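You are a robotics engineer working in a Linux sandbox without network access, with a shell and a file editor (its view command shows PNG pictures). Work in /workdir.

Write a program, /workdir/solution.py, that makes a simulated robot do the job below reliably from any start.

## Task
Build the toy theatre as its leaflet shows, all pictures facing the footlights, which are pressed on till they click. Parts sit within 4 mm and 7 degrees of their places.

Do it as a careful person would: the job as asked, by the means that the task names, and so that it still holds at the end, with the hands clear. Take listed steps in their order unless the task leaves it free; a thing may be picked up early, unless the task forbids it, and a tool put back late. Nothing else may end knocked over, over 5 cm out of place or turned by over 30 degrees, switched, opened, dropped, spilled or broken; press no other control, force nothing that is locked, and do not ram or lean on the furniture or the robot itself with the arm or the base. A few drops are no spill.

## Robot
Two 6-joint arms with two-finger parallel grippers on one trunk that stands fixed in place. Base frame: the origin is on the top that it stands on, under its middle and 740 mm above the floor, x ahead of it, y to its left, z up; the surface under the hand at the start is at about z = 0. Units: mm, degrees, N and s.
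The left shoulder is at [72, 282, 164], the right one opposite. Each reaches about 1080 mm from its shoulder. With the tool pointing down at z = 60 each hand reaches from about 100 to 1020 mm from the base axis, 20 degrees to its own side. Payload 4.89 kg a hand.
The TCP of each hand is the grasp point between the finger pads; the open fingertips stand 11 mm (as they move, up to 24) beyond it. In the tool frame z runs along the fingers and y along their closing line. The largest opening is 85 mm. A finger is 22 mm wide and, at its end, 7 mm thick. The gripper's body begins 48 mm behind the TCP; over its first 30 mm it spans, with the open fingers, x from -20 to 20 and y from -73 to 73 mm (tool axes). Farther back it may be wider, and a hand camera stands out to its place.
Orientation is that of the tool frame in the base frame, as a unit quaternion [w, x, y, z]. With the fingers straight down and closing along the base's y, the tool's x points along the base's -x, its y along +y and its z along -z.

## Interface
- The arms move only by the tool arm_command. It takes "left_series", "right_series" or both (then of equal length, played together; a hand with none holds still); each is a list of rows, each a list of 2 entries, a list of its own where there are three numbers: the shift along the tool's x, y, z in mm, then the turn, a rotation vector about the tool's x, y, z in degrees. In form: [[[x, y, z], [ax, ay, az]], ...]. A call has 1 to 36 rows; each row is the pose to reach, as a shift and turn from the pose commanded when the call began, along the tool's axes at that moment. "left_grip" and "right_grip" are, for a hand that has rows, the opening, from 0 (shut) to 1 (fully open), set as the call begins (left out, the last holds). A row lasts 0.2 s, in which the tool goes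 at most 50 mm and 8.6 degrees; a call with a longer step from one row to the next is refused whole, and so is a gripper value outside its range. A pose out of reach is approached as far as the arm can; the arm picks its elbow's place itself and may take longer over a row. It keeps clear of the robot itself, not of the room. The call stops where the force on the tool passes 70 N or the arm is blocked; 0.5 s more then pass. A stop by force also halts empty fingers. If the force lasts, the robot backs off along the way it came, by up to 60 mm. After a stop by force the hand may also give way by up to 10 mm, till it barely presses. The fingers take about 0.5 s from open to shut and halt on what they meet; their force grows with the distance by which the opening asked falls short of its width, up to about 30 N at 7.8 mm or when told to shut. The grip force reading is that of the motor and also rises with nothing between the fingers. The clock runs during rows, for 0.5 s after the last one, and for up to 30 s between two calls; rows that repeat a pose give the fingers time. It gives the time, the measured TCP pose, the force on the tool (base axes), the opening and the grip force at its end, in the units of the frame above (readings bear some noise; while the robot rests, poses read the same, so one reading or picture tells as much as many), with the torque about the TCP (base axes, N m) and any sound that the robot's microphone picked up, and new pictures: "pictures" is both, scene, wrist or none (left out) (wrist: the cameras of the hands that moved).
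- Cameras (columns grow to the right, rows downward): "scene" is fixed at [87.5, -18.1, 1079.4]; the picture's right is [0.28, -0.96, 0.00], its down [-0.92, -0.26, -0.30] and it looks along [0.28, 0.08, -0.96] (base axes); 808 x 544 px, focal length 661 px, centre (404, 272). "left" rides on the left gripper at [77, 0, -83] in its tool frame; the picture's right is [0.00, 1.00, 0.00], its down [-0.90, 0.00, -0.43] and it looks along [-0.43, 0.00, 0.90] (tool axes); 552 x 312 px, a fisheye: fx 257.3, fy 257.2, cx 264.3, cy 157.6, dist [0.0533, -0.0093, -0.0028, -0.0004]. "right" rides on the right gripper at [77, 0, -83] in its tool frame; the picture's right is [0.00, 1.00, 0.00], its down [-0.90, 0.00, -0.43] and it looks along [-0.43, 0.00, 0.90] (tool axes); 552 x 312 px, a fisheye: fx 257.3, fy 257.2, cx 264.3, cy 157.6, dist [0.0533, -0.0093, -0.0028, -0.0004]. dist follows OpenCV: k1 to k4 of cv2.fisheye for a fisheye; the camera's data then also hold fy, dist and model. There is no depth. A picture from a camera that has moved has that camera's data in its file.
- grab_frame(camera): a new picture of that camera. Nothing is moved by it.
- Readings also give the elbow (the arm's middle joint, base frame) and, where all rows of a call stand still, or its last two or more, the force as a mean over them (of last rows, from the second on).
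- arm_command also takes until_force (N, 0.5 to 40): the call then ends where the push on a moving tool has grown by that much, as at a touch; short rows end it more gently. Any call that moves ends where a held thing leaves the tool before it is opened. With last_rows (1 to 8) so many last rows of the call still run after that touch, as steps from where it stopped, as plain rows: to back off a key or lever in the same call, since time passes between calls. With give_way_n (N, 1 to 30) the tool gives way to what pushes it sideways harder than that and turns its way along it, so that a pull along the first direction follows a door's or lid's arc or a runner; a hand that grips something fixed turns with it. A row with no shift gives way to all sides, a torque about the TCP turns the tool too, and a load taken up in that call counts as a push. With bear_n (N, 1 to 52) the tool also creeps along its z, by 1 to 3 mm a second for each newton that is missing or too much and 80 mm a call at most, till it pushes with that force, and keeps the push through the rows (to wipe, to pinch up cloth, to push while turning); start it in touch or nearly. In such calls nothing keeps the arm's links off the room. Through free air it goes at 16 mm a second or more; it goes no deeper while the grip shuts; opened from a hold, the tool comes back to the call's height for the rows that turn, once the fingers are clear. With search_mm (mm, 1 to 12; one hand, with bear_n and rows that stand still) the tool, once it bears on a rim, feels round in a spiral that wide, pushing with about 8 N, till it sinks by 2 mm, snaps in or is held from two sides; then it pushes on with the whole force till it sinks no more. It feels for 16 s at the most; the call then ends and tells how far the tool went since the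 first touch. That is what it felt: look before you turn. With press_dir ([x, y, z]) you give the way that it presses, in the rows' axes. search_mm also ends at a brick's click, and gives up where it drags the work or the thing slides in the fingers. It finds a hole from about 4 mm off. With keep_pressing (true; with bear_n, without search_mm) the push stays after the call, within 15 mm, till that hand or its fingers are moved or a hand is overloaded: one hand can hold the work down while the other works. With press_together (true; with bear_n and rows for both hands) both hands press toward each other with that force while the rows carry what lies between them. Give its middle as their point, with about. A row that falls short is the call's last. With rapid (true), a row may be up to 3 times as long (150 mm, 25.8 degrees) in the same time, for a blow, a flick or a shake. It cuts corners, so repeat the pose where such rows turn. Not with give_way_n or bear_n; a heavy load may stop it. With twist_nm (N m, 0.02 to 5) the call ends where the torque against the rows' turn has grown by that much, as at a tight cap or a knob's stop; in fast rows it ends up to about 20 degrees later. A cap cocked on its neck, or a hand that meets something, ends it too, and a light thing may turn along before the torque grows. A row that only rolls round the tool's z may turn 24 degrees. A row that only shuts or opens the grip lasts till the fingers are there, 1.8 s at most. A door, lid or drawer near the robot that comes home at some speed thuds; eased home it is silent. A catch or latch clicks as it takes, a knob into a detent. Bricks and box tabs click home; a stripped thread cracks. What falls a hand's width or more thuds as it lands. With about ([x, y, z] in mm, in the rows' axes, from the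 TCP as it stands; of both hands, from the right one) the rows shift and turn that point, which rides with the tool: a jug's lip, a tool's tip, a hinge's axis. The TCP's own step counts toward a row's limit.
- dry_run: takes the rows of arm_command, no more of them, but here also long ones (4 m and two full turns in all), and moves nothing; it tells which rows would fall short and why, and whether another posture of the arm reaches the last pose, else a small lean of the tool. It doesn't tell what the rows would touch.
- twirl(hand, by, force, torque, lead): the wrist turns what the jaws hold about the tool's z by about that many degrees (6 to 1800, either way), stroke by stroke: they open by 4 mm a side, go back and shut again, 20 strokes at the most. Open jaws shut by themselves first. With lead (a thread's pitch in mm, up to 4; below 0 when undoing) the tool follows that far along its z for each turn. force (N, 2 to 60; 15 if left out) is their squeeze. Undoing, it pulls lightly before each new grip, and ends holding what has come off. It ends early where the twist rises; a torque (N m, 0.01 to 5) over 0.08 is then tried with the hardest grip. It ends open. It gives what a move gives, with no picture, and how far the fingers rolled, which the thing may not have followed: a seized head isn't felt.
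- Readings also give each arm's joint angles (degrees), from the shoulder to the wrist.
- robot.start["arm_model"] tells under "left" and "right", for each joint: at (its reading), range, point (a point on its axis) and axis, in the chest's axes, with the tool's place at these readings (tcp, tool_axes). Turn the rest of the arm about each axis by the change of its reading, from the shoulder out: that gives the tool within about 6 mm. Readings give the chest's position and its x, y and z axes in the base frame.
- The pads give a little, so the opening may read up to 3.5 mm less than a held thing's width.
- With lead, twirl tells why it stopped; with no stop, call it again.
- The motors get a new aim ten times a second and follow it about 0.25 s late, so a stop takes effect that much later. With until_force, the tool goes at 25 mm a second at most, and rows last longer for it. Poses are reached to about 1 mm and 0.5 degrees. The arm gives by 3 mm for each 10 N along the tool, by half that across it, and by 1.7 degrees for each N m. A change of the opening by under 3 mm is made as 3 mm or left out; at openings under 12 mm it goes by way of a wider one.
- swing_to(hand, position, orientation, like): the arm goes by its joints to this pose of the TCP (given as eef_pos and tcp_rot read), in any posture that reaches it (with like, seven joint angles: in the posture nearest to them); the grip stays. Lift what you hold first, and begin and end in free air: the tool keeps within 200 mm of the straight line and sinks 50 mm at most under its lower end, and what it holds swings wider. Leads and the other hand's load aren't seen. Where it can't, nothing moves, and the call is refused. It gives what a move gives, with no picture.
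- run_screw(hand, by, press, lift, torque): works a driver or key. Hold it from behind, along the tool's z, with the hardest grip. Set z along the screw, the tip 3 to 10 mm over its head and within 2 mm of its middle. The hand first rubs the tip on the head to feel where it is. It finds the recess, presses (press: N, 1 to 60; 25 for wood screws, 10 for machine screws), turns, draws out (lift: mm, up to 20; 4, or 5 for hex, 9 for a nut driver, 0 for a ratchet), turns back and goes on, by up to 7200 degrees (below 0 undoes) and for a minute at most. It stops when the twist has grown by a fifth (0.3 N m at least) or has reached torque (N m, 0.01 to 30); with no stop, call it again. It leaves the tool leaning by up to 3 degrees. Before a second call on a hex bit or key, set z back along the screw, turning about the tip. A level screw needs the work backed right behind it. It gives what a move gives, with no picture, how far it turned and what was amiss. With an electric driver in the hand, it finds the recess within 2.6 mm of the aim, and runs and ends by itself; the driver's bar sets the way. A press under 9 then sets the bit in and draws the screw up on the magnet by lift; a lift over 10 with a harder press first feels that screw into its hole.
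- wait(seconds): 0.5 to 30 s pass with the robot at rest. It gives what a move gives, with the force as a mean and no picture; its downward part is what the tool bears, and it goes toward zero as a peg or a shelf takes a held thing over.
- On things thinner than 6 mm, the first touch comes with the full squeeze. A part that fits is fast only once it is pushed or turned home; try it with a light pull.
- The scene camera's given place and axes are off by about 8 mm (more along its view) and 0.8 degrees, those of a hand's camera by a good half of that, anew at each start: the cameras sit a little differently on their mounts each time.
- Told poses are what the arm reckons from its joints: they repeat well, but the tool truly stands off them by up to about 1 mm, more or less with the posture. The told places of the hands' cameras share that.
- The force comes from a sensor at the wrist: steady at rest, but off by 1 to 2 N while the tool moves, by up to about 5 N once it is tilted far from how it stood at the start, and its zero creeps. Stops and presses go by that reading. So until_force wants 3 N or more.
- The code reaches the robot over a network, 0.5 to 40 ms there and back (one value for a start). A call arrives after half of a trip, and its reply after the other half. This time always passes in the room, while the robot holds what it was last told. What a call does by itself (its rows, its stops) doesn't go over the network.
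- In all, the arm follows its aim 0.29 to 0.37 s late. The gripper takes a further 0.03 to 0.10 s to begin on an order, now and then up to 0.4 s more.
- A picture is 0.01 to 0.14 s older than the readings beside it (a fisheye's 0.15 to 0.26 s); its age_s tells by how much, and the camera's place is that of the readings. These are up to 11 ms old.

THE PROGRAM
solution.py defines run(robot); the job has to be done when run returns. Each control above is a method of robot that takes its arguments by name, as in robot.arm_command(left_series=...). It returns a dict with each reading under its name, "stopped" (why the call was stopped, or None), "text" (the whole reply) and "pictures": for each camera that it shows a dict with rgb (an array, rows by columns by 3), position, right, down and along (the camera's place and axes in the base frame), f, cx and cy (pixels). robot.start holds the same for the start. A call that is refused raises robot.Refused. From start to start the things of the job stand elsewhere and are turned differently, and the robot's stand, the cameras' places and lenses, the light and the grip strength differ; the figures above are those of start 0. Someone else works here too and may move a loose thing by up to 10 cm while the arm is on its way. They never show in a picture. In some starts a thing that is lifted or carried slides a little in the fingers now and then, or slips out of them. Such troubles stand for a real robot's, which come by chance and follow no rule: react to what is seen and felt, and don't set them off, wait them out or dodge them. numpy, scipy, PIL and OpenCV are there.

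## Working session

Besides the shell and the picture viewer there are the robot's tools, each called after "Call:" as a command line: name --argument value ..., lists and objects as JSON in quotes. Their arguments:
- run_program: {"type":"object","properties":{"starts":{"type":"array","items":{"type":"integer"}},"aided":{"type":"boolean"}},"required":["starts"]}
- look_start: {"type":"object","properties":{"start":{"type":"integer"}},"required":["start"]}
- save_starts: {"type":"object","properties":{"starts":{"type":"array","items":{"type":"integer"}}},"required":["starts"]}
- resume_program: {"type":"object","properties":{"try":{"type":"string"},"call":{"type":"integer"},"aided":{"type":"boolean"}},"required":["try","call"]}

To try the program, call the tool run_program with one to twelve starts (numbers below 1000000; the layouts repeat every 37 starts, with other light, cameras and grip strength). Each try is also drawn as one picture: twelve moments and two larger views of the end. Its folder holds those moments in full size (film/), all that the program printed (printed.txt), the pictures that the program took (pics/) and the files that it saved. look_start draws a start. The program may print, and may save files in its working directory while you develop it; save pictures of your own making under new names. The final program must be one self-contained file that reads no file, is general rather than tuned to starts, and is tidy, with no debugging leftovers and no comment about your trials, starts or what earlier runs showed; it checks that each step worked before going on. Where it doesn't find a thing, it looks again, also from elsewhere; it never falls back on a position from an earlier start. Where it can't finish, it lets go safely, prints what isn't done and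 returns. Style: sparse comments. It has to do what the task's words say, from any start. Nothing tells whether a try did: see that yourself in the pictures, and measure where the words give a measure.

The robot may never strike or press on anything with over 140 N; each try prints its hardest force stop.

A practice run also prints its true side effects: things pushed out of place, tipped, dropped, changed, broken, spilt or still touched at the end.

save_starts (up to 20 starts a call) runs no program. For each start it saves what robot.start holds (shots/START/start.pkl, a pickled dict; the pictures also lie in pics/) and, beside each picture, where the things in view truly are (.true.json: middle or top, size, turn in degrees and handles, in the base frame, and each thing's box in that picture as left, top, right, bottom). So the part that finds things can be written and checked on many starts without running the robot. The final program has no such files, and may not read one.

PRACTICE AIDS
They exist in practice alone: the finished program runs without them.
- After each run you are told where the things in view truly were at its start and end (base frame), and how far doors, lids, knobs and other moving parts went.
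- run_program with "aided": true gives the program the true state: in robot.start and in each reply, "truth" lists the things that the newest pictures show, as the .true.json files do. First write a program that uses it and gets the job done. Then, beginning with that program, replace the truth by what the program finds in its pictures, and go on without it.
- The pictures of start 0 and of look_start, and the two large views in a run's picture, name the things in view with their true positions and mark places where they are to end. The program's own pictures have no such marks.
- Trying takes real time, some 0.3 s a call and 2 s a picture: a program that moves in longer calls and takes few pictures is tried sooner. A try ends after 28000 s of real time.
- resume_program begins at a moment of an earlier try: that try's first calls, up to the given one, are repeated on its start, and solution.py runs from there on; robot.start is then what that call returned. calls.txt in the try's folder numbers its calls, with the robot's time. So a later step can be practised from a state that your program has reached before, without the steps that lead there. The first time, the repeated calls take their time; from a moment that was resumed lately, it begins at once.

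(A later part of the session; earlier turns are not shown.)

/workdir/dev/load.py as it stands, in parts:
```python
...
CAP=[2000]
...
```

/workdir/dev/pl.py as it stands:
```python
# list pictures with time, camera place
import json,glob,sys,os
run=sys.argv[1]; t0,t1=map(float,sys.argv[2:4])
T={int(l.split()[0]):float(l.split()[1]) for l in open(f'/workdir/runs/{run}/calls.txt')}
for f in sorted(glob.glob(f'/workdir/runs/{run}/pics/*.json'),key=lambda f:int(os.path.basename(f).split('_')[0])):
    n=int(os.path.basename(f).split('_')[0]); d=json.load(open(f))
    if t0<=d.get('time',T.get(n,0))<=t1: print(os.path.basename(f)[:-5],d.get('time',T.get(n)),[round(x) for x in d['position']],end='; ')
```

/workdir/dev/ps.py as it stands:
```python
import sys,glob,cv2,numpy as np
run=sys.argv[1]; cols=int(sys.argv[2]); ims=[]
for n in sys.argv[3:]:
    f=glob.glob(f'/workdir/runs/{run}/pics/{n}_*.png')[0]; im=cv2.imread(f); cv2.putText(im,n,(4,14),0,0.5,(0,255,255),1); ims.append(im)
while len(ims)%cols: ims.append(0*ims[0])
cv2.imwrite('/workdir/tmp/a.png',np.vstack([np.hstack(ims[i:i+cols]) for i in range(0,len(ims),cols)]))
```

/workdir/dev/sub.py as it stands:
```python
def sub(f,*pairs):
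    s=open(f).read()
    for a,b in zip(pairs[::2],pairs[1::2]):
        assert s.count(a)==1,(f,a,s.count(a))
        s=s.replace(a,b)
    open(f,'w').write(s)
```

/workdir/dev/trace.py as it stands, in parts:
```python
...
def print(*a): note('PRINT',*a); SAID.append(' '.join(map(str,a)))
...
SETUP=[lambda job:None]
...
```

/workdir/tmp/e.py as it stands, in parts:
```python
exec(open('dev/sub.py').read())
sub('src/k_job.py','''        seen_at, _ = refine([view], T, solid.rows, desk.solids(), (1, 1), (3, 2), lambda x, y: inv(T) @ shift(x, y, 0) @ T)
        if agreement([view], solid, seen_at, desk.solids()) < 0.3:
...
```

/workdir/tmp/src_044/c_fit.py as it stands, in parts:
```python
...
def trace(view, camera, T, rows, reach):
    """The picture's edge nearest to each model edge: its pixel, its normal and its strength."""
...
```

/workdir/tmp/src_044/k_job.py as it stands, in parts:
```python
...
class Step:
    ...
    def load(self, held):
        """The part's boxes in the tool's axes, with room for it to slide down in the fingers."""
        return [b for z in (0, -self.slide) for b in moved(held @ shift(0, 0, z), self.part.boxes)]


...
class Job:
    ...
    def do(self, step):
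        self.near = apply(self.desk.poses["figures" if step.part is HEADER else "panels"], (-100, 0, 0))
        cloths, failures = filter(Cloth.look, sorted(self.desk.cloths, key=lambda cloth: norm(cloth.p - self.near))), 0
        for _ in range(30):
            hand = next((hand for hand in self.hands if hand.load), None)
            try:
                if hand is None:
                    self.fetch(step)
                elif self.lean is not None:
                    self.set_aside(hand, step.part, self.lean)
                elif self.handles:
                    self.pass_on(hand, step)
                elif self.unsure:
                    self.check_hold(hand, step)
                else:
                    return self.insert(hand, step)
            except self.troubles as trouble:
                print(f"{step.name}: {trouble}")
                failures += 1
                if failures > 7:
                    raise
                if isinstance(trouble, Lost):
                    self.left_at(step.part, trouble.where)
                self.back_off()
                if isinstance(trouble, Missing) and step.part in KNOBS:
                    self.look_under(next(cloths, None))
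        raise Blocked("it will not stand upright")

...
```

View /workdir/tmp/a.png

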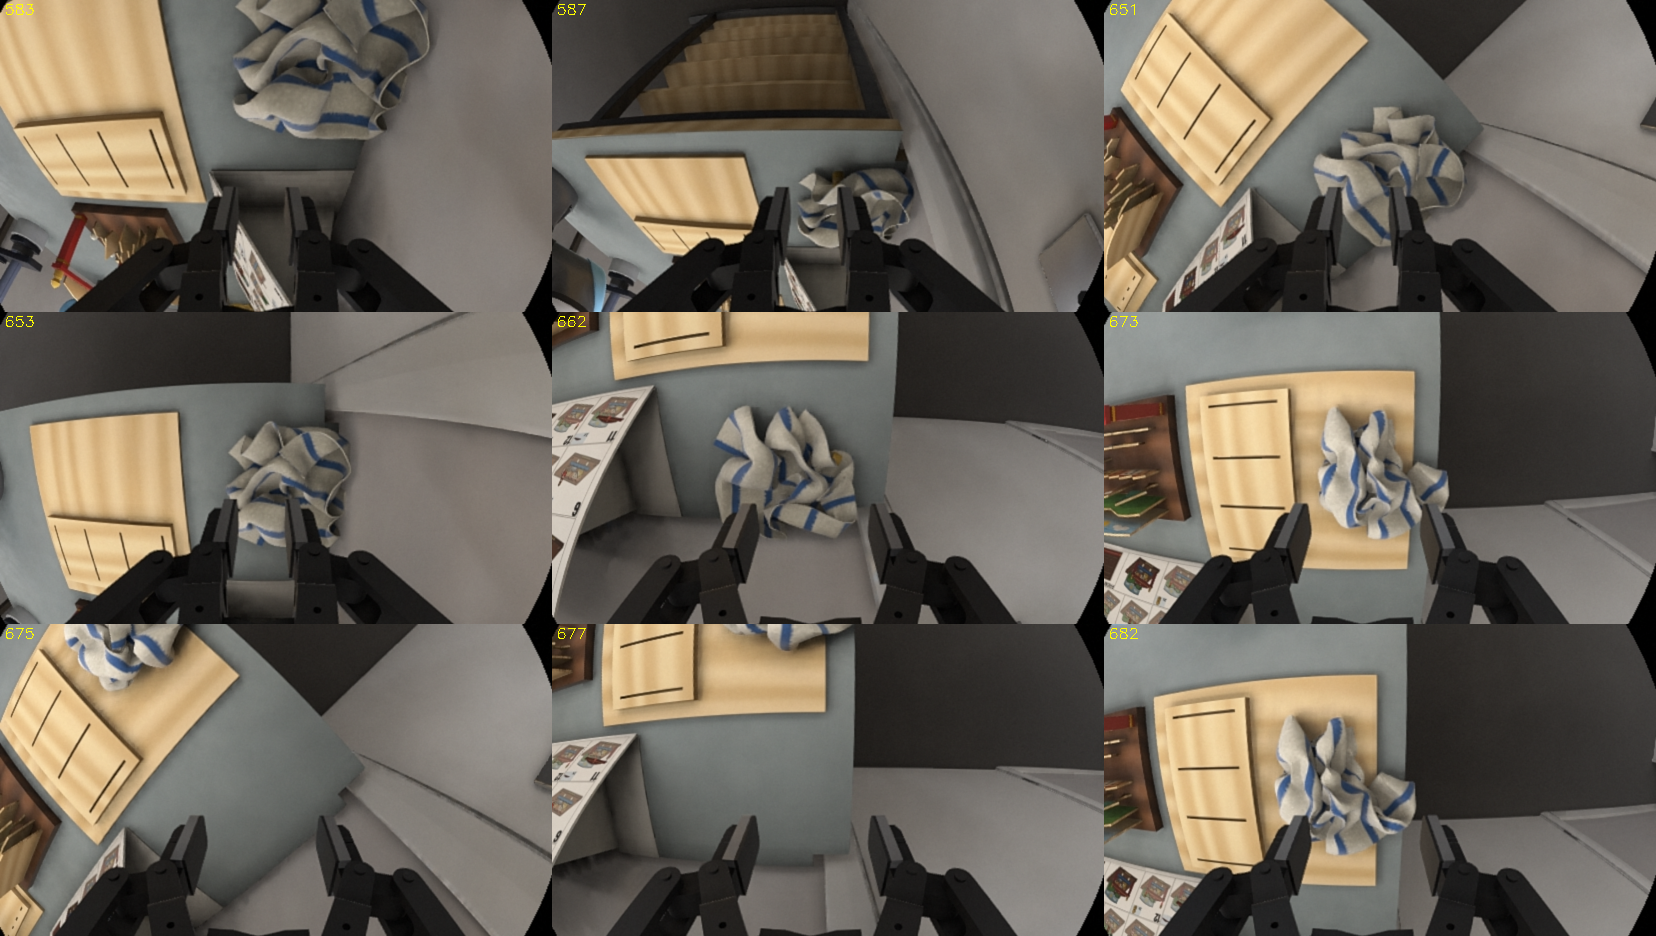

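```bash
cd /workdir; sed -n 652,675p runs/044_start128/calls.txt | tr '\n' ';'; python dev/pl.py 044_start128 2800 2950; python - <<'E'
import cv2,numpy as np,glob
R='/workdir/runs/044_start128/'
ims=[]
for n,(x0,y0) in (('587',(220,140)),('662',(150,80)),('673',(200,80)),('682',(160,80))):
    im=cv2.imread(glob.glob(R+f'pics/{n}_*.png')[0]); ims.append(cv2.resize(im[y0:y0+160,x0:x0+180],None,fx=2.4,fy=2.4,interpolation=cv2.INTER_CUBIC))
a=np.hstack(ims)
f=[cv2.imread(R+'film/'+n) for n in ('06_964s.png','07_1323s.png','11_2908s.png')]
print(f[0].shape)
h,w=f[0].shape[:2]
b=np.hstack([cv2.resize(x[:int(h*0.85),:w//2],(576,660)) for x in f])
cv2.imwrite('/workdir/tmp/a.png',np.vstack([a,b]))
E
```

```text
652 1254.5 s arm_command;653 1256.1 s dry_run;654 1258.1 s arm_command;655 1258.2 s dry_run;656 1261.7 s arm_command;657 1263.1 s dry_run;658 1264.5 s arm_command;659 1265.8 s dry_run;660 1268.1 s arm_command;661 1269.3 s dry_run;662 1272.2 s arm_command;663 1273.7 s dry_run;664 1276.0 s arm_command;665 1277.4 s dry_run;666 1277.7 s dry_run;667 1278.0 s dry_run;668 1278.2 s dry_run;669 1283.1 s arm_command;670 1287.1 s arm_command;671 1288.6 s dry_run;672 1292.1 s arm_command;673 1293.8 s dry_run;674 1297.2 s arm_command;675 1298.8 s dry_run;1421_left 2802.2 [95, 320, 299]; 1423_left 2805.9 [545, 40, 299]; 1425_left 2810.9 [308, 39, 299]; 1429_right 2820.0 [544, -186, 298]; 1433_left 2828.4 [71, 39, 298]; 1437_right 2834.7 [307, -187, 299]; 1440_right 2838.5 [305, -186, 268]; 1443_right 2845.5 [514, -302, 268]; 1445_right 2847.8 [330, -468, 300]; 1449_left 2854.0 [647, 647, 219]; 1451_left 2856.4 [623, 708, 218]; 1453_left 2859.9 [624, 482, 218]; 1455_left 2862.5 [388, 707, 219]; 1457_left 2866.1 [388, 482, 219]; 1463_left 2875.1 [369, 489, 219]; 1466_left 2888.3 [151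, 45, 218]; 1468_left 2898.8 [470, -116, 218]; 1470_left 2902.5 [388, 257, 218]; 1474_right 2907.6 [468, -341, 219]; (400, 640, 3)
```

View /workdir/tmp/a.png

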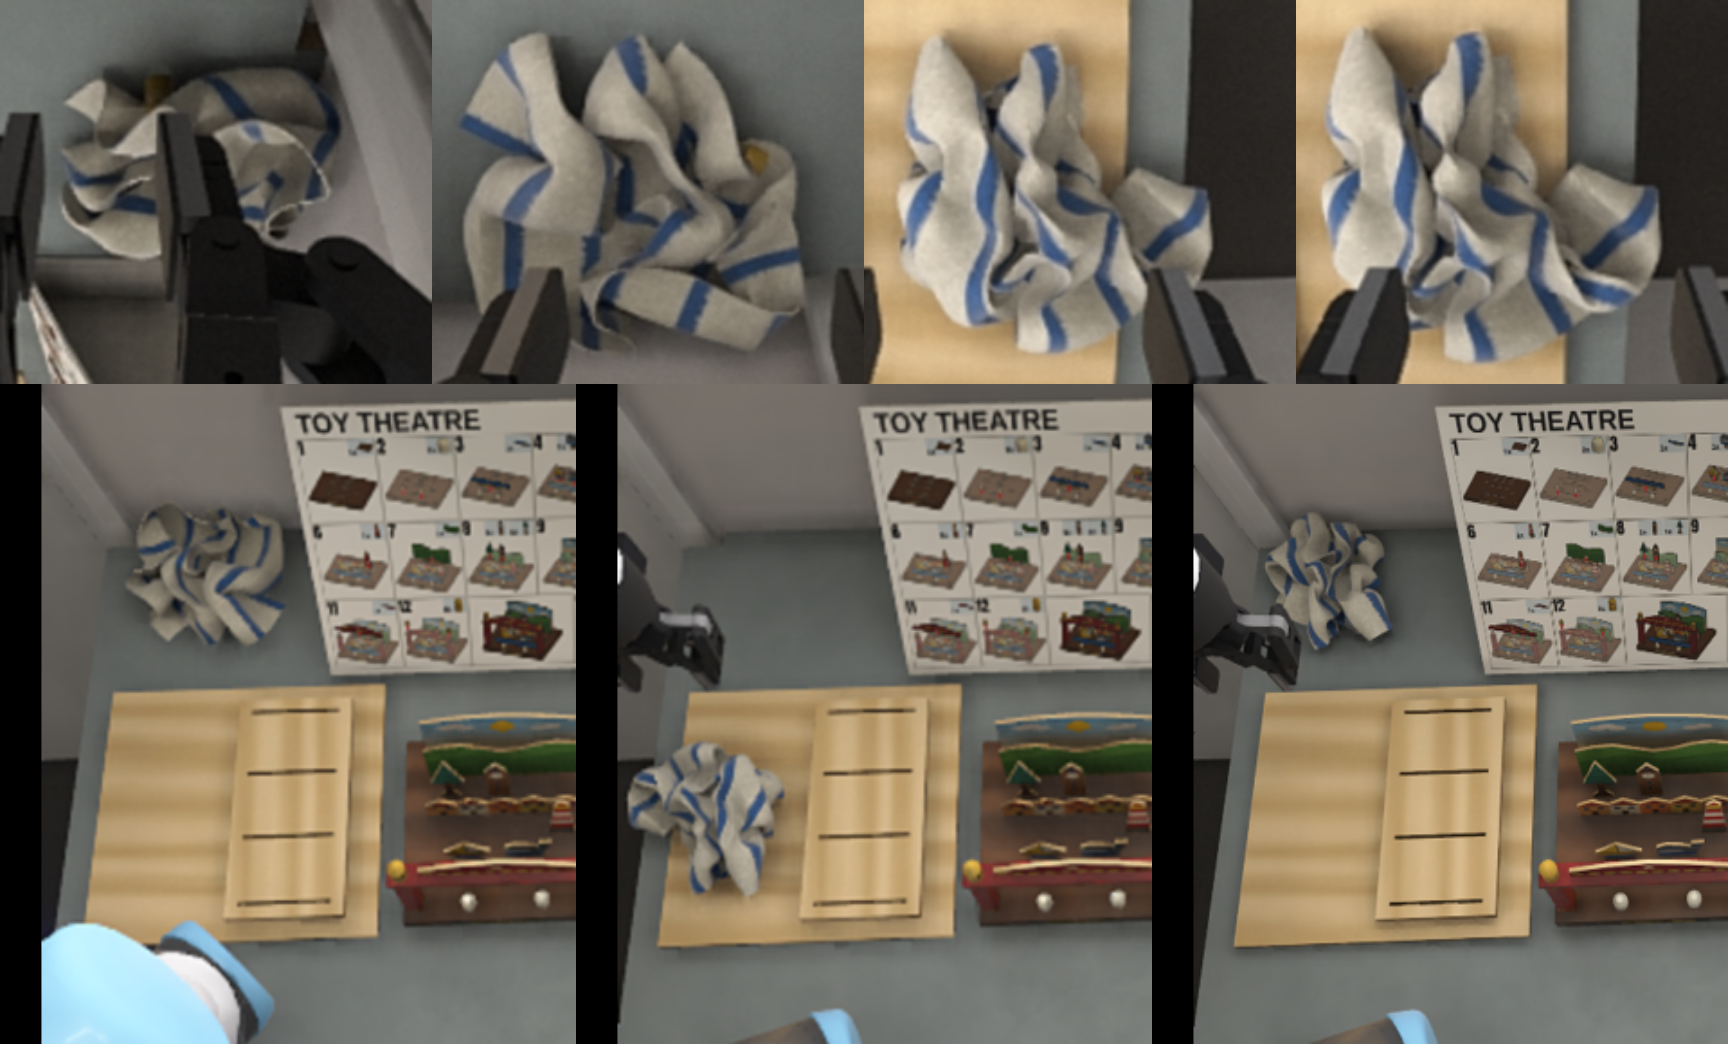

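```bash
cd /workdir; cat > dev/pl.py <<'E'
import json,glob,sys,os
run=sys.argv[1]; a,b=map(int,sys.argv[2:4])
for f in sorted(glob.glob(f'/workdir/runs/{run}/pics/*.json'),key=lambda f:int(os.path.basename(f).split('_')[0])):
    n=int(os.path.basename(f).split('_')[0]); d=json.load(open(f))
    if a<=n<=b: print(os.path.basename(f)[:-5],[round(x) for x in d['position']],end='; ')
E
python dev/pl.py 044_start132 415 475; wc -l runs/044_start132/calls.txt; awk '$2>790 && $2<850' runs/044_start132/calls.txt | tr '\n' ';'; ls runs/044_start132
```

```text
417_right [305, 61, 299]; 419_right [265, 61, 296]; 426_right [265, 61, 294]; 430_left [149, 165, 142]; 432_left [50, 205, 142]; 440_left [141, 322, 168]; 453_left [307, 380, 170]; 455_left [399, 472, 169]; 457_left [323, 382, 161]; 464_left [310, 313, 293]; 467_left [269, 313, 267]; 471_left [270, 312, 292]; 473_left [315, 589, 156]; 475_left [407, 680, 155]; 1288 runs/044_start132/calls.txt
430 790.1 s arm_command;431 791.8 s arm_command;432 793.2 s arm_command;433 795.6 s arm_command;434 795.7 s dry_run;435 797.2 s arm_command;436 797.3 s dry_run;437 800.7 s arm_command;438 803.3 s dry_run;439 806.9 s arm_command;440 808.3 s dry_run;441 809.5 s arm_command;442 810.8 s dry_run;443 813.1 s arm_command;444 814.4 s dry_run;445 817.0 s arm_command;446 818.4 s dry_run;447 821.4 s arm_command;448 822.8 s dry_run;449 827.2 s arm_command;450 828.8 s dry_run;451 833.8 s arm_command;452 835.4 s arm_command;453 837.0 s dry_run;454 841.9 s arm_command;455 843.5 s arm_command;456 844.9 s dry_run;457 847.1 s arm_command;458 848.6 s dry_run;calls.txt
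film
film.png
pics
printed.txt
solution.py
```

```bash
cd /workdir; python dev/pl.py 044_start132 471 540; python dev/ps.py 044_start132 3 $(ls runs/044_start132/pics/*.png | xargs -n1 basename | cut -d_ -f1 | sort -n | awk '$1>=473' | head -12)
```

```text
471_left [270, 312, 292]; 473_left [315, 589, 156]; 475_left [407, 680, 155]; 477_left [331, 595, 148]; 485_left [316, 594, 156]; 487_left [408, 686, 155]; 490_left [328, 595, 300]; 492_left [307, 587, 299]; 494_left [544, 587, 299]; 496_left [307, 362, 299]; 498_left [71, 588, 299]; 500_left [544, 362, 299]; 503_left [305, 362, 269]; 506_left [306, 137, 299]; 508_left [544, 137, 299]; 511_left [70, 138, 300]; 515_right [307, -88, 299]; 517_right [544, -88, 300]; 519_right [514, -204, 269]; 523_left [408, 813, 219]; 525_left [465, 690, 146]; 527_left [556, 782, 146]; 529_left [387, 806, 219]; 531_left [624, 805, 219]; 533_left [387, 582, 219]; 537_left [370, 587, 219]; 540_left [624, 582, 219]; 
```

View /workdir/tmp/a.png

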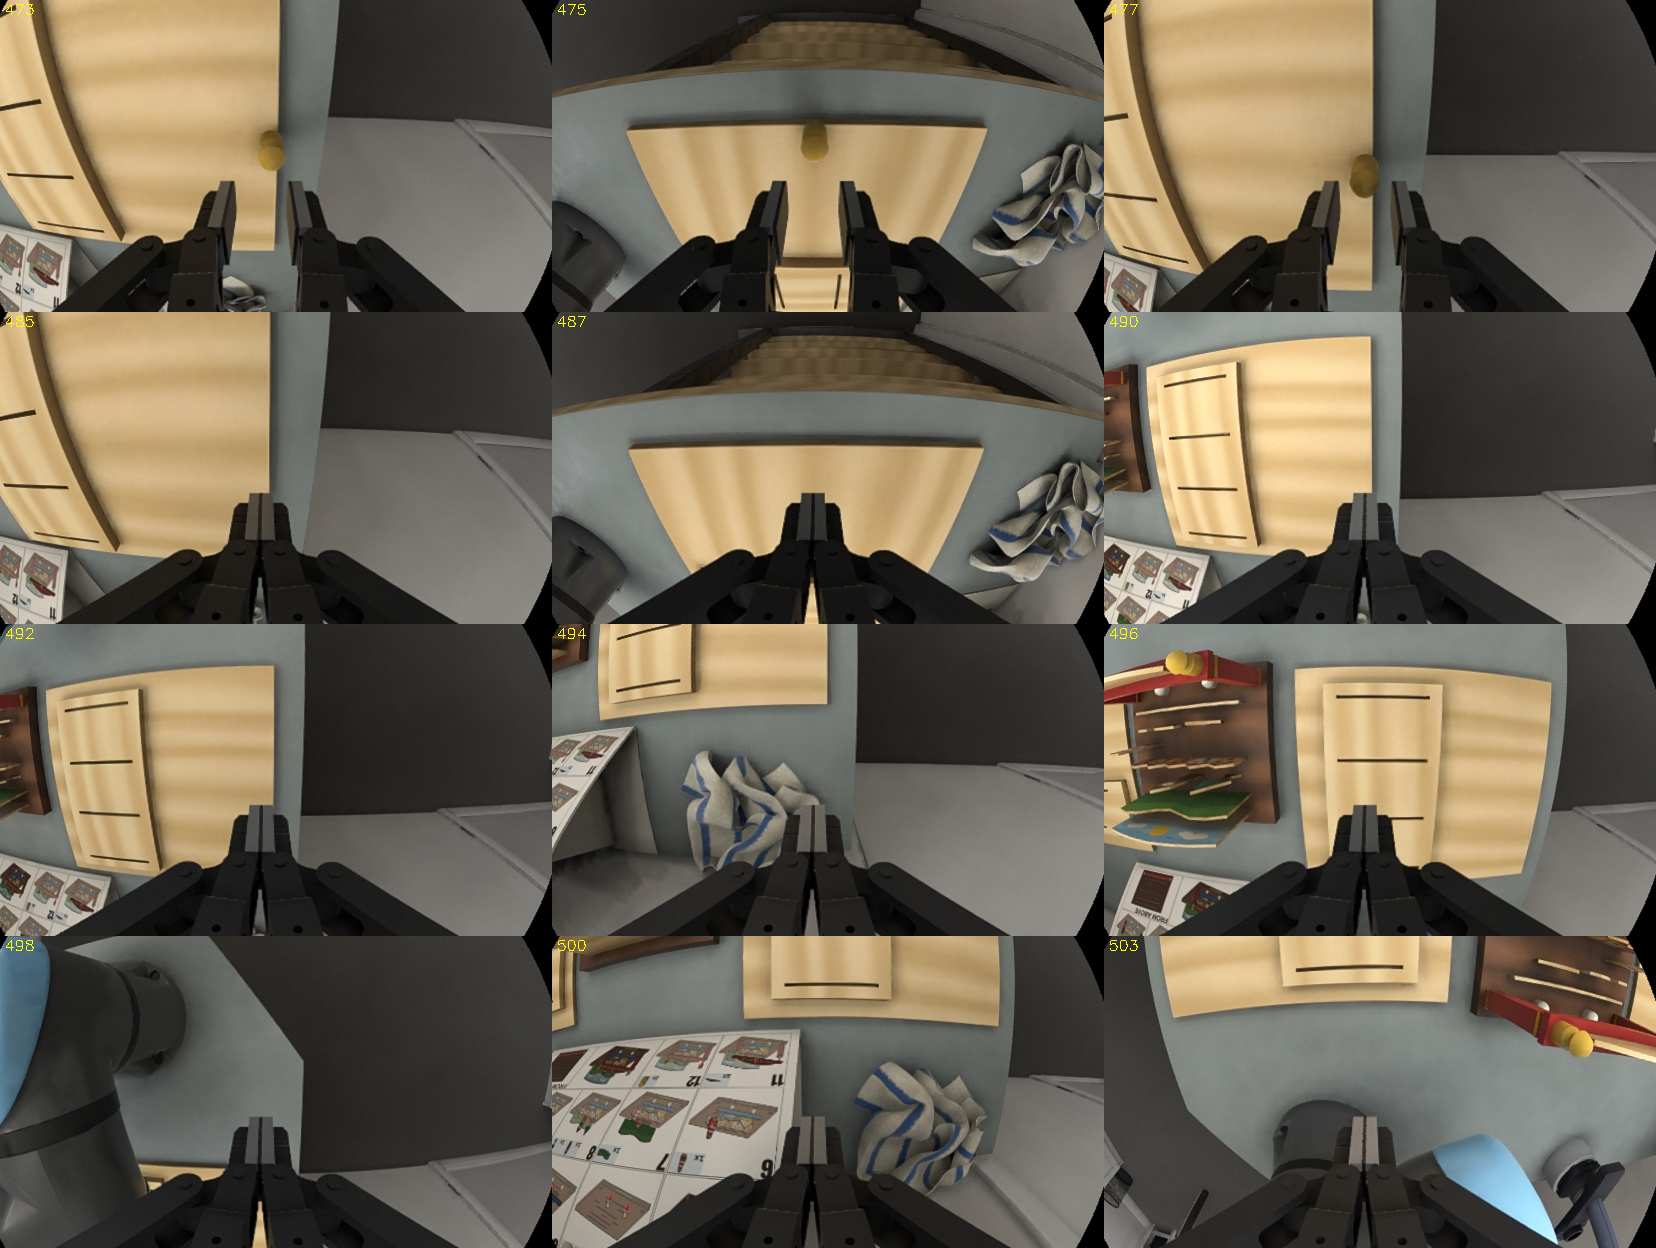

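```bash
cd /workdir; for r in 024_start14 026_start17 027_start51; do echo $r; grep -A16 "> move" runs/$r/calls.log | grep -v "^# \(leads\|refine\|fit_knob\)" | head -22 | sed -e "s/'left_series'//; s/ M\[[^]]*\]//" | cut -c1-175; grep "find finial" runs/$r/calls.log; done
```

```text
024_start14
# > move [373.38 438.85   9.  ] 70
362 t2303.4 arm_ {'right_series': '13r [105.0, -68.6, -173.7, -7.5, 7.3, -89.7]'} -> [399.4, -279.7, 299.5] w16.0 F[0.6, -0.6, -0.3] stops so far: 1, the hardest at 70 N
363 t2307.0 arm_ {: '14r [-228.1, 32.6, 75.4, -9.0, 9.0, 89.7]', 'pictures': 'wrist'} -> [647.8, 413.2, 224.5] w30.0 F[-0.3, 1.7, -1.7] stops so far: 1, the hardest at 70 N
# heaps 1v 40 => [[660.25 424.35  30.  ]]
364 t2311.1 arm_ {: '12r [-8.2, 12.3, 98.8, 9.0, -9.0, -89.6]', 'left_grip': 0.5882352941176471} -> [659.8, 424.7, 125.9] w50.0 F[-0.4, 1.8, -1.7] stops so far: 1, the hardest
365 t2315.4 arm_ {: '12r [-0.0, -0.1, 90.0, 0.0, 0.0, -0.0]', 'until_force': 6} -> [659.9, 424.9, 35.6] w50.4 F[-0.2, 2.5, -0.4] stops so far: 1, the hardest at 70 N
366 t2321.7 arm_ {: '4r [0.0, 0.0, 0.0, 0.0, 0.0, 0.0]', 'left_grip': 0.0} -> [659.9, 425.0, 36.1] w3.6 F[-0.2, 2.4, 0.0] stops so far: 1, the hardest at 70 N
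367 t2327.6 arm_ {: '26r [-0.4, 0.0, -380.0, 0.0, 0.0, -0.0]'} -> [660.3, 424.8, 416.2] w3.2 F[-0.3, 2.0, -1.9] stops so far: 1, the hardest at 70 N
368 t2332.3 arm_ {: '20r [286.9, 14.3, -17.7, -0.0, -0.1, -0.0]'} -> [373.9, 438.6, 433.4] w3.2 F[-0.7, 2.4, -2.0] stops so far: 1, the hardest at 70 N
369 t2338.2 arm_ {: '26r [0.1, -0.2, 379.9, 0.0, -0.0, 0.0]'} -> [372.9, 438.6, 54.7] w3.2 F[-0.3, 1.8, -0.7] stops so far: 1, the hardest at 70 N
370 t2340.1 arm_ {: '4r [0.0, 0.0, 0.0, 0.0, 0.0, 0.0]', 'left_grip': 0.7058823529411765} -> [372.8, 438.5, 54.1] w60.0 F[0.0, 1.8, -1.6] stops so far: 1, the hardest at 70 N
371 t2342.2 arm_ {: '7r [0.0, 0.1, -90.0, 0.0, 0.0, 0.0]'} -> [373.2, 438.5, 144.0] w60.0 F[-0.3, 2.1, -1.9] stops so far: 1, the hardest at 70 N
372 t2343.8 arm_ {: '4r [14.0, -0.0, -80.3, 0.1, 11.5, 0.0]', 'pictures': 'wrist'} -> [359.2, 438.0, 224.6] w60.0 F[0.4, 2.7, -2.5] stops so far: 1, the hardest at 70 N
# heaps 1v 40 => [[391.48 444.79  30.  ]]
373 t2347.6 arm_ {: '10r [-273.4, -25.8, -34.7, -8.6, -1.0, 44.2]', 'pictures': 'wrist'} -> [634.1, 413.1, 203.5] w60.0 F[-0.1, 2.1, -1.7] stops so far: 1, the hardest at 70 N
374 t2351.7 arm_ {: '11r [-93.0, -0.7, 111.2, 0.3, -19.0, -45.1]', 'pictures': 'wrist'} -> [683.5, 362.4, 77.6] w60.0 F[-1.1, 1.1, -0.7] stops so far: 1, the hardest at 70 N
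--
# > move [660.25 424.35  30.  ] 25
401 t2412.6 arm_ {: '18r [523.2, 144.5, -15.6, 8.9, 9.0, -89.0]', 'pictures': 'wrist'} -> [378.9, 443.9, 224.9] w25.6 F[0.2, 2.5, -2.0] stops so far: 1, the hardest at 70 N
# heaps 1v 40 => [[363.02 447.88  30.  ]]
402 t2414.9 arm_ {: '3r [-2.9, 3.5, 90.7, -0.0, -11.5, -0.0]', 'left_grip': 0.5882352941176471} -> [363.8, 447.9, 136.3] w49.6 F[-0.3, 2.2, -1.8] stops so far: 1, the hardest 
403 t2419.2 arm_ {: '12r [0.3, -0.0, 90.7, 0.0, 0.0, -0.0]', 'until_force': 6} -> [363.5, 448.1, 45.7] w49.6 F[-0.7, 1.9, -1.0] stops so far: 1, the hardest at 70 N
# find finial => [T(686.0,361.9,0.3|y-79.3 t0) loose finial 1148]
# find finial => [T(393.7,278.6,22.1|y67.5 t0) loose finial 1150]
026_start17
# > move [377.1  440.01   9.  ] 70
419 t1128.5 arm_ {: '14r [7.4, -28.6, 25.6, 10.2, -7.8, -89.5]', 'pictures': 'wrist'} -> [614.2, 423.8, 200.9] w25.7 F[0.5, 0.6, -0.2] 
# heaps 1v 40 => [[638.04 402.61  30.  ]]
420 t1131.1 arm_ {: '3r [-25.7, -21.4, 74.2, -0.0, -1.5, 0.0]', 'left_grip': 0.5882352941176471} -> [637.9, 402.8, 126.3] w50.4 F[0.2, 0.2, -0.3] 
421 t1135.4 arm_ {: '12r [-0.1, -0.1, 90.0, 0.0, -0.0, 0.0]', 'until_force': 6} -> [638.4, 402.7, 36.4] w50.9 F[0.6, 0.2, 0.8] 
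422 t1138.7 arm_ {: '4r [0.0, 0.0, 0.0, 0.0, 0.0, 0.0]', 'left_grip': 0.0} -> [638.7, 403.1, 37.6] w3.6 F[0.6, -0.5, 3.1] 
423 t1144.6 arm_ {: '26r [0.2, 0.2, -379.9, 0.0, -0.0, 0.0]'} -> [637.2, 403.1, 416.1] w3.1 F[0.3, 0.1, -0.8] 
424 t1148.9 arm_ {: '18r [260.6, 37.4, -18.0, 0.0, -0.0, 0.0]'} -> [377.3, 440.5, 433.5] w3.6 F[0.6, 0.1, -0.1] 
425 t1154.8 arm_ {: '26r [0.0, -0.3, 379.9, 0.0, -0.0, 0.0]'} -> [377.5, 439.8, 54.7] w3.1 F[-0.1, 0.9, 1.9] 
426 t1156.8 arm_ {: '4r [0.0, 0.0, 0.0, 0.0, 0.0, 0.0]', 'left_grip': 0.7058823529411765} -> [377.5, 439.8, 53.6] w60.7 F[0.5, 0.9, -0.1] 
427 t1158.7 arm_ {: '6r [0.0, 0.1, -90.0, 0.0, 0.0, 0.0]'} -> [377.0, 440.0, 144.1] w60.7 F[0.7, 0.5, -0.5] 
428 t1160.2 arm_ {: '4r [13.4, -0.1, -80.4, 0.1, 11.5, 0.0]', 'pictures': 'wrist'} -> [363.6, 440.3, 224.4] w60.7 F[0.3, 0.4, -0.9] 
# heaps 1v 40 => [[388.65 442.76  30.  ]]
429 t1163.9 arm_ {: '8r [-220.0, -15.9, -11.3, -0.0, -16.0, 0.0]', 'pictures': 'wrist'} -> [581.7, 423.9, 191.4] w60.7 F[0.3, 0.2, 0.6] 
430 t1167.1 arm_ {: '6r [-57.0, 40.0, 119.1, -0.0, -5.0, -0.0]', 'pictures': 'wrist'} -> [648.0, 463.7, 77.5] w60.7 F[0.4, 0.5, 0.9] 
431 t1169.5 arm_ {: '8r [-0.6, 1.5, 0.1, 7.4, 0.0, 44.4]', 'pictures': 'wrist'} -> [648.7, 464.8, 77.3] w60.7 F[0.7, -0.3, 0.1] 
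--
# > move [638.04 402.61  30.  ] 25
446 t1202.4 arm_ {: '17r [502.8, 97.2, -15.2, 8.9, 9.0, -88.6]', 'pictures': 'wrist'} -> [375.8, 442.3, 224.6] w25.9 F[0.9, -0.1, -0.5] 
# heaps 1v 40 => [[366.5  446.41  30.  ]]
447 t1205.0 arm_ {: '3r [-9.2, 3.7, 89.4, -0.0, -11.5, 0.0]', 'left_grip': 0.5882352941176471} -> [366.6, 446.3, 135.4] w49.9 F[0.1, 0.3, 0.2] 
448 t1209.4 arm_ {: '12r [-0.0, -0.0, 90.1, 0.0, -0.0, -0.0]', 'until_force': 6} -> [366.7, 446.2, 45.0] w49.9 F[0.3, 0.7, 0.4] 
# find finial => [T(218.4,298.7,0.0|y-69.9 t0) loose finial 28]
# find finial => [T(397.3,280.9,22.2|y97.0 t0) loose finial 30]
# find finial => [T(649.6,464.1,0.3|y16.9 t0) loose finial 75]
027_start51
# > move [376.74 438.59   9.  ] 70
388 t968.7 arm_ {: '14r [8.2, -29.8, 25.7, 10.2, -7.9, -89.5]', 'pictures': 'wrist'} -> [618.3, 425.9, 200.3] w26.4 F[0.4, 0.4, 0.7] 
# heaps 1v 40 => [[641.33 399.9   30.  ]]
389 t971.2 arm_ {: '3r [-24.8, -25.5, 74.1, 0.0, -1.5, 0.0]', 'left_grip': 0.5882352941176471} -> [640.7, 399.9, 126.0] w50.5 F[-0.4, 0.5, 0.9] 
390 t975.4 arm_ {: '12r [-0.1, 0.0, 90.0, -0.0, -0.0, 0.0]', 'until_force': 6} -> [641.0, 399.4, 36.1] w50.5 F[0.2, 0.4, 1.5] 
391 t981.7 arm_ {: '4r [0.0, 0.0, 0.0, 0.0, 0.0, 0.0]', 'left_grip': 0.0} -> [641.2, 400.0, 36.4] w3.6 F[-0.3, 0.1, 1.6] 
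392 t987.5 arm_ {: '26r [-0.1, -0.2, -379.9, -0.0, -0.0, 0.0]'} -> [641.0, 400.1, 415.3] w3.6 F[0.1, 0.4, 0.3] 
393 t991.7 arm_ {: '18r [264.5, 38.7, -18.1, -0.0, -0.0, 0.0]'} -> [376.6, 438.0, 434.0] w3.6 F[-0.1, 0.1, 0.1] 
394 t997.5 arm_ {: '26r [0.1, 0.2, 380.0, -0.0, 0.0, 0.0]'} -> [376.7, 438.2, 54.2] w3.6 F[-0.6, 0.0, 1.7] 
395 t999.5 arm_ {: '4r [0.0, 0.0, 0.0, 0.0, 0.0, 0.0]', 'left_grip': 0.7058823529411765} -> [376.6, 438.2, 54.2] w60.1 F[-0.5, -0.1, 1.1] 
396 t1001.4 arm_ {: '6r [0.0, -0.0, -90.0, 0.0, 0.0, 0.0]'} -> [376.2, 438.4, 143.6] w60.1 F[0.3, 0.6, 0.3] 
397 t1002.9 arm_ {: '4r [13.6, -0.3, -80.4, -0.0, 11.5, -0.0]', 'pictures': 'wrist'} -> [362.9, 438.0, 224.1] w60.1 F[-0.2, -0.2, 0.7] 
# heaps 1v 40 => [[391.46 445.56  30.  ]]
398 t1006.6 arm_ {: '8r [-224.8, -13.3, -12.4, -0.0, -16.0, 0.0]', 'pictures': 'wrist'} -> [586.4, 424.7, 191.4] w60.1 F[0.0, 0.2, -0.2] 
399 t1010.1 arm_ {: '7r [-80.8, -66.8, 121.0, -0.0, -5.0, 0.0]', 'pictures': 'wrist'} -> [676.0, 358.3, 77.3] w60.1 F[0.1, 0.7, 0.6] 
400 t1013.5 arm_ {: '13r [21.6, 27.1, -21.9, 12.5, -12.4, 43.4]', 'pictures': 'wrist'} -> [650.7, 385.3, 95.4] w60.1 F[0.9, 0.7, 1.6] 
--
# > move [641.33 399.9   30.  ] 25
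426 t1073.9 arm_ {: '18r [525.0, 134.1, -16.1, 8.9, 9.0, -89.5]', 'pictures': 'wrist'} -> [376.5, 445.6, 224.1] w26.4 F[0.0, 0.2, 1.1] 
# heaps 1v 40 => [[362.09 452.98  30.  ]]
427 t1076.6 arm_ {: '3r [-3.1, 7.5, 90.7, -0.0, -11.5, -0.0]', 'left_grip': 0.5882352941176471} -> [362.0, 452.8, 134.7] w50.5 F[-0.4, -0.4, 0.9] 
428 t1080.8 arm_ {: '12r [0.0, 0.0, 90.0, 0.0, 0.0, 0.0]', 'until_force': 6} -> [362.1, 453.2, 45.0] w50.5 F[-0.2, 0.2, 0.9] 
# find finial => [T(306.8,408.2,9.1|y156.7 t0) loose finial 16]
# find finial => [T(689.1,357.2,8.4|y179.5 t88) loose finial 56]
# find finial => [T(397.5,277.5,22.3|y139.4 t0) loose finial 58]
```

```bash
cd /workdir; python - <<'E'
exec(open('/workdir/dev/sub.py').read())
sub('src/k_job.py','''                failures += 1
                if failures > 7:''','''                failures += 3 if isinstance(trouble, Missing) else 1
                if failures > 8:''')
E
cat > solution.py <<'E'
exec(open('/workdir/dev/trace.py').read())
def setup(job):
    job.todo=job.todo[:10]; CAP[0]=1100
SETUP[0]=setup
E
```

```text
(no output)
```

Call:
run_program --starts '[113,122]'

```text
start 113: the program ran to its end; ended at 513 s after 276 calls; force stops 0; side effects: none; picture: runs/045_start113/film.png
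truly, at the start (base frame, mm): theatre stage middle [355.0, -6.0, 14.0], turned -92.0 degrees; waves panel middle [291.0, 229.0, 27.0], turned -90.0 degrees; sailing boat figure middle [394.0, -341.0, 44.0], turned -86.0 degrees; whale figure middle [387.0, -242.0, 37.0], turned -86.0 degrees; lighthouse figure middle [460.0, -276.0, 58.0], turned -86.0 degrees; houses panel middle [361.0, 229.0, 41.0], turned -90.0 degrees; fir tree figure middle [465.0, -346.0, 59.0], turned -86.0 degrees; clock tower figure middle [455.0, -207.0, 60.0], turned -86.0 degrees; hills panel middle [431.0, 229.0, 54.0], turned -90.0 degrees; sky panel middle [503.0, 229.0, 68.0], turned -90.0 degrees; pillar middle [401.0, -436.0, 77.0], turned -86.0 degrees; finial middle [508.0, 62.0, 16.0], turned 34.0 degrees; pillar middle [470.0, -431.0, 77.0], turned -86.0 degrees; finial middle [240.0, 244.0, 8.0], turned -89.0 degrees; theatre header middle [194.0, -229.0, 28.0], turned -156.0 degrees; footlight middle [577.0, 376.0, 9.0], turned 121.0 degrees
truly, at the end (base frame, mm): theatre stage middle [356.0, -7.0, 14.0], turned -92.0 degrees; waves panel middle [304.0, -5.0, 25.0], turned -92.0 degrees; sailing boat figure middle [326.0, 34.0, 42.0], turned -92.0 degrees; whale figure middle [325.0, -32.0, 35.0], turned -92.0 degrees; lighthouse figure middle [346.0, -70.0, 56.0], turned -92.0 degrees; houses panel middle [370.0, -8.0, 39.0], turned -92.0 degrees; fir tree figure middle [393.0, 52.0, 57.0], turned -92.0 degrees; clock tower figure middle [389.0, -3.0, 58.0], turned -92.0 degrees; hills panel middle [416.0, -10.0, 52.0], turned -92.0 degrees; sky panel middle [503.0, 229.0, 68.0], turned -90.0 degrees; pillar middle [401.0, -436.0, 77.0], turned -86.0 degrees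; finial middle [508.0, 62.0, 16.0], turned 34.0 degrees; pillar middle [470.0, -431.0, 77.0], turned -86.0 degrees; finial middle [240.0, 244.0, 8.0], turned -89.0 degrees; theatre header middle [194.0, -229.0, 28.0], turned -156.0 degrees; footlight middle [277.0, 35.0, 29.0], turned 28.0 degrees
The theatre is built.

start 122: the program ran to its end; ended at 635 s after 346 calls; force stops 0; side effects: none; picture: runs/045_start122/film.png
truly, at the start (base frame, mm): theatre stage middle [330.0, 35.0, 14.0], turned -89.0 degrees; waves panel middle [291.0, 279.0, 27.0], turned -90.0 degrees; sailing boat figure middle [393.0, -299.0, 44.0], turned -98.0 degrees; whale figure middle [408.0, -201.0, 37.0], turned -98.0 degrees; lighthouse figure middle [471.0, -250.0, 58.0], turned -98.0 degrees; houses panel middle [361.0, 279.0, 41.0], turned -90.0 degrees; fir tree figure middle [461.0, -320.0, 59.0], turned -98.0 degrees; clock tower figure middle [481.0, -181.0, 60.0], turned -98.0 degrees; hills panel middle [431.0, 279.0, 54.0], turned -90.0 degrees; sky panel middle [503.0, 279.0, 68.0], turned -90.0 degrees; pillar middle [379.0, -393.0, 77.0], turned -98.0 degrees; pillar middle [449.0, -404.0, 77.0], turned -98.0 degrees; finial middle [421.0, 485.0, 25.0], turned 55.0 degrees; theatre header middle [249.0, -247.0, 30.0], turned -42.0 degrees; footlight middle [180.0, 406.0, 9.0], turned -106.0 degrees; toy theatre leaflet middle [649.0, 37.0, 133.0], turned -90.0 degrees
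truly, at the end (base frame, mm): theatre stage middle [406.0, 42.0, 14.0], turned -89.0 degrees; waves panel middle [354.0, 41.0, 25.0], turned -89.0 degrees; sailing boat figure middle [374.0, 81.0, 42.0], turned -89.0 degrees; whale figure middle [377.0, 15.0, 35.0], turned -89.0 degrees; lighthouse figure middle [400.0, -22.0, 56.0], turned -89.0 degrees; houses panel middle [420.0, 42.0, 39.0], turned -88.0 degrees; fir tree figure middle [441.0, 103.0, 57.0], turned -88.0 degrees; clock tower figure middle [442.0, 48.0, 58.0], turned -89.0 degrees; hills panel middle [466.0, 44.0, 52.0], turned -89.0 degrees; sky panel middle [503.0, 279.0, 68.0], turned -90.0 degrees; pillar middle [379.0, -393.0, 77.0], turned -98.0 degrees; finial middle [123.0, 176.0, 16.0], turned -89.0 degrees; pillar middle [449.0, -404.0, 77.0], turned -98.0 degrees; finial middle [421.0, 485.0, 25.0], turned 55.0 degrees; theatre header middle [249.0, -247.0, 30.0], turned -42.0 degrees; footlight middle [325.0, 80.0, 29.0], turned -45.0 degrees
The theatre is built.
```

```bash
cd /workdir; for r in 045_start113 045_start122; do echo $r; grep -E "PRINT|> seize right clock|> seize left clock|> seize .* fir|find_fallen|find_in_slot|line_up|pass_on|check_hold|SNAP (fir|clock)" runs/$r/calls.log | grep -v "in place" | cut -c1-170; done
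```

```text
045_start113
# SNAP clock tower at call 178 = 227
# > seize right clock tower clock tower T(454.9,-207.1,95.0|y-86.0 t180)
# SNAP fir tree at call 198 = 251
# > seize right fir tree fir tree T(464.6,-346.6,91.0|y-86.0 t180)
# PRINT The theatre is built.
045_start122
# SNAP clock tower at call 222 = 295
# > seize right clock tower clock tower T(481.4,-181.0,95.0|y-98.5 t180)
# SNAP fir tree at call 244 = 321
# > seize right fir tree fir tree T(461.0,-319.4,91.0|y-98.6 t180)
# PRINT The theatre is built.
```

```bash
cd /workdir; python dev/pl.py 036_start113 245 285; echo; sed -n 250,268p runs/036_start113/calls.txt | tr '\n' ';'; echo; cat runs/036_start113/printed.txt | tail -9 | cut -c1-100; python dev/pl.py 036_start122 215 330; echo; cat runs/036_start122/printed.txt | tail -9| cut -c1-100; sed -n '/SNAP fir tree/,$p' runs/045_start113/calls.log | grep -v "^# \(ref\|  \)" | head -12 | cut -c1-150
```

```text
245_left [432, 304, 226]; 252_left [456, 67, 292]; 254_left [416, 66, 204]; 262_left [416, 65, 226]; 264_left [298, -10, 242]; 269_right [461, -283, 261]; 271_right [460, -283, 238]; 278_right [430, -81, 312]; 280_right [390, -80, 224]; 
250 458.3 s dry_run;251 461.8 s arm_command;252 462.0 s dry_run;253 465.7 s arm_command;254 466.7 s arm_command;255 468.9 s arm_command;256 469.9 s arm_command;257 473.2 s arm_command;258 474.1 s arm_command;259 475.8 s arm_command;260 477.6 s arm_command;261 478.1 s arm_command;262 478.2 s dry_run;263 481.9 s arm_command;264 482.0 s dry_run;265 484.3 s arm_command;266 484.5 s dry_run;267 486.4 s arm_command;268 486.5 s dry_run;
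hills: in place
clock tower: in place
fir tree: it has slipped out of the right hand
fir tree: it stands neither in its rack nor on the stage
fir tree: it stands neither in its rack nor on the stage
fir tree: it stands neither in its rack nor on the stage
fir tree: it stands neither in its rack nor on the stage
fir tree: it stands neither in its rack nor on the stage
Stopped: it stands neither in its rack nor on the stage. Not done: fir tree, sky, pillar 1, pillar 2
215_right [342, -3, 233]; 217_right [302, -3, 187]; 227_right [301, -2, 204]; 229_right [185, 74, 226]; 233_left [361, 356, 242]; 236_left [361, 355, 199]; 243_left [384, 111, 244]; 245_left [344, 110, 184]; 255_left [344, 111, 199]; 257_left [232, 33, 222]; 262_right [461, -327, 260]; 264_right [460, -326, 234]; 271_right [367, -107, 276]; 274_right [328, -106, 216]; 281_right [327, -105, 232]; 283_right [211, -29, 248]; 288_left [431, 354, 243]; 290_left [433, 354, 226]; 297_left [427, 112, 291]; 299_left [389, 112, 204]; 307_left [389, 112, 224]; 309_left [276, 34, 243]; 313_right [472, -257, 259]; 316_right [472, -258, 237]; 323_right [440, -103, 313]; 325_right [368, -182, 244]; 327_right [401, -263, 243]; 
lighthouse: in place
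hills: in place
clock tower: it has slipped out of the right hand
clock tower: it stands neither in its rack nor on the stage
clock tower: it stands neither in its rack nor on the stage
clock tower: it stands neither in its rack nor on the stage
clock tower: it stands neither in its rack nor on the stage
clock tower: it stands neither in its rack nor on the stage
Stopped: it stands neither in its rack nor on the stage. Not done: clock tower, fir tree, sky, pilla
# SNAP fir tree at call 198 = 251
199 t469.9 arm_ {'right_series': '15r [-95.4, -343.2, 21.7, -7.8, 7.2, -93.7]', 'right_grip': 0.18823529411764706, 'pictures': 'wrist'} -> [465.1, -34
200 t470.9 arm_ {'right_series': '1r [-0.2, -0.0, -0.0, -0.0, -0.0, 0.1]'} -> [465.2, -346.6, 177.2] w16.6 F[-0.1, 0.9, 0.6] M[-0.12, -0.01, -0.01] 
201 t473.0 arm_ {'right_series': '7r [-0.0, 0.1, 24.4, -0.0, -0.0, 0.0]', 'until_force': 10, 'pictures': 'wrist'} -> [465.5, -346.7, 153.0] w16.6 F[0.
# > take right fir tree fir tree T(464.6,-346.6,91.0|y-86.0 t180)
202 t473.9 arm_ {'right_series': '1r [-0.0, 0.4, -0.0, -0.0, -0.0, -0.1]'} -> [465.5, -346.7, 153.1] w16.6 F[-0.4, -0.4, 0.4] M[0.07, -0.05, 0.0] 
203 t474.8 arm_ {'right_series': '1r [-0.0, 0.4, 0.0, -0.0, -0.0, -0.0]'} -> [464.6, -346.5, 153.2] w16.6 F[0.0, -0.4, 0.8] M[0.09, 0.01, 0.01] 
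# > seize right fir tree fir tree T(464.6,-346.6,91.0|y-86.0 t180)
204 t478.1 arm_ {'right_series': '13r [-0.0, 0.0, 62.0, -0.0, -0.0, -0.0]', 'until_force': 8} -> [464.8, -346.5, 91.0] w16.6 F[-0.1, -0.3, 1.1] M[0.06
205 t479.0 arm_ {'right_series': '1r [0.0, 0.0, -0.0, -0.0, -0.0, -0.0]'} -> [464.8, -346.5, 91.0] w16.6 F[0.1, -0.2, 0.7] M[0.03, 0.0, 0.0] 
206 t480.7 arm_ {'right_series': '4r [0.0, 0.0, 0.0, 0.0, 0.0, 0.0]', 'right_grip': 0.0} -> [464.8, -346.5, 91.0] w2.9 F[0.2, -0.1, 1.2] M[0.03, 0.01,
207 t482.6 arm_ {'right_series': '6r [0.0, -0.0, -53.0, 0.0, 0.0, 0.0]'} -> [464.3, -346.4, 144.3] w2.9 F[0.1, 0.7, 0.0] M[-0.08, 0.01, -0.02] 
```

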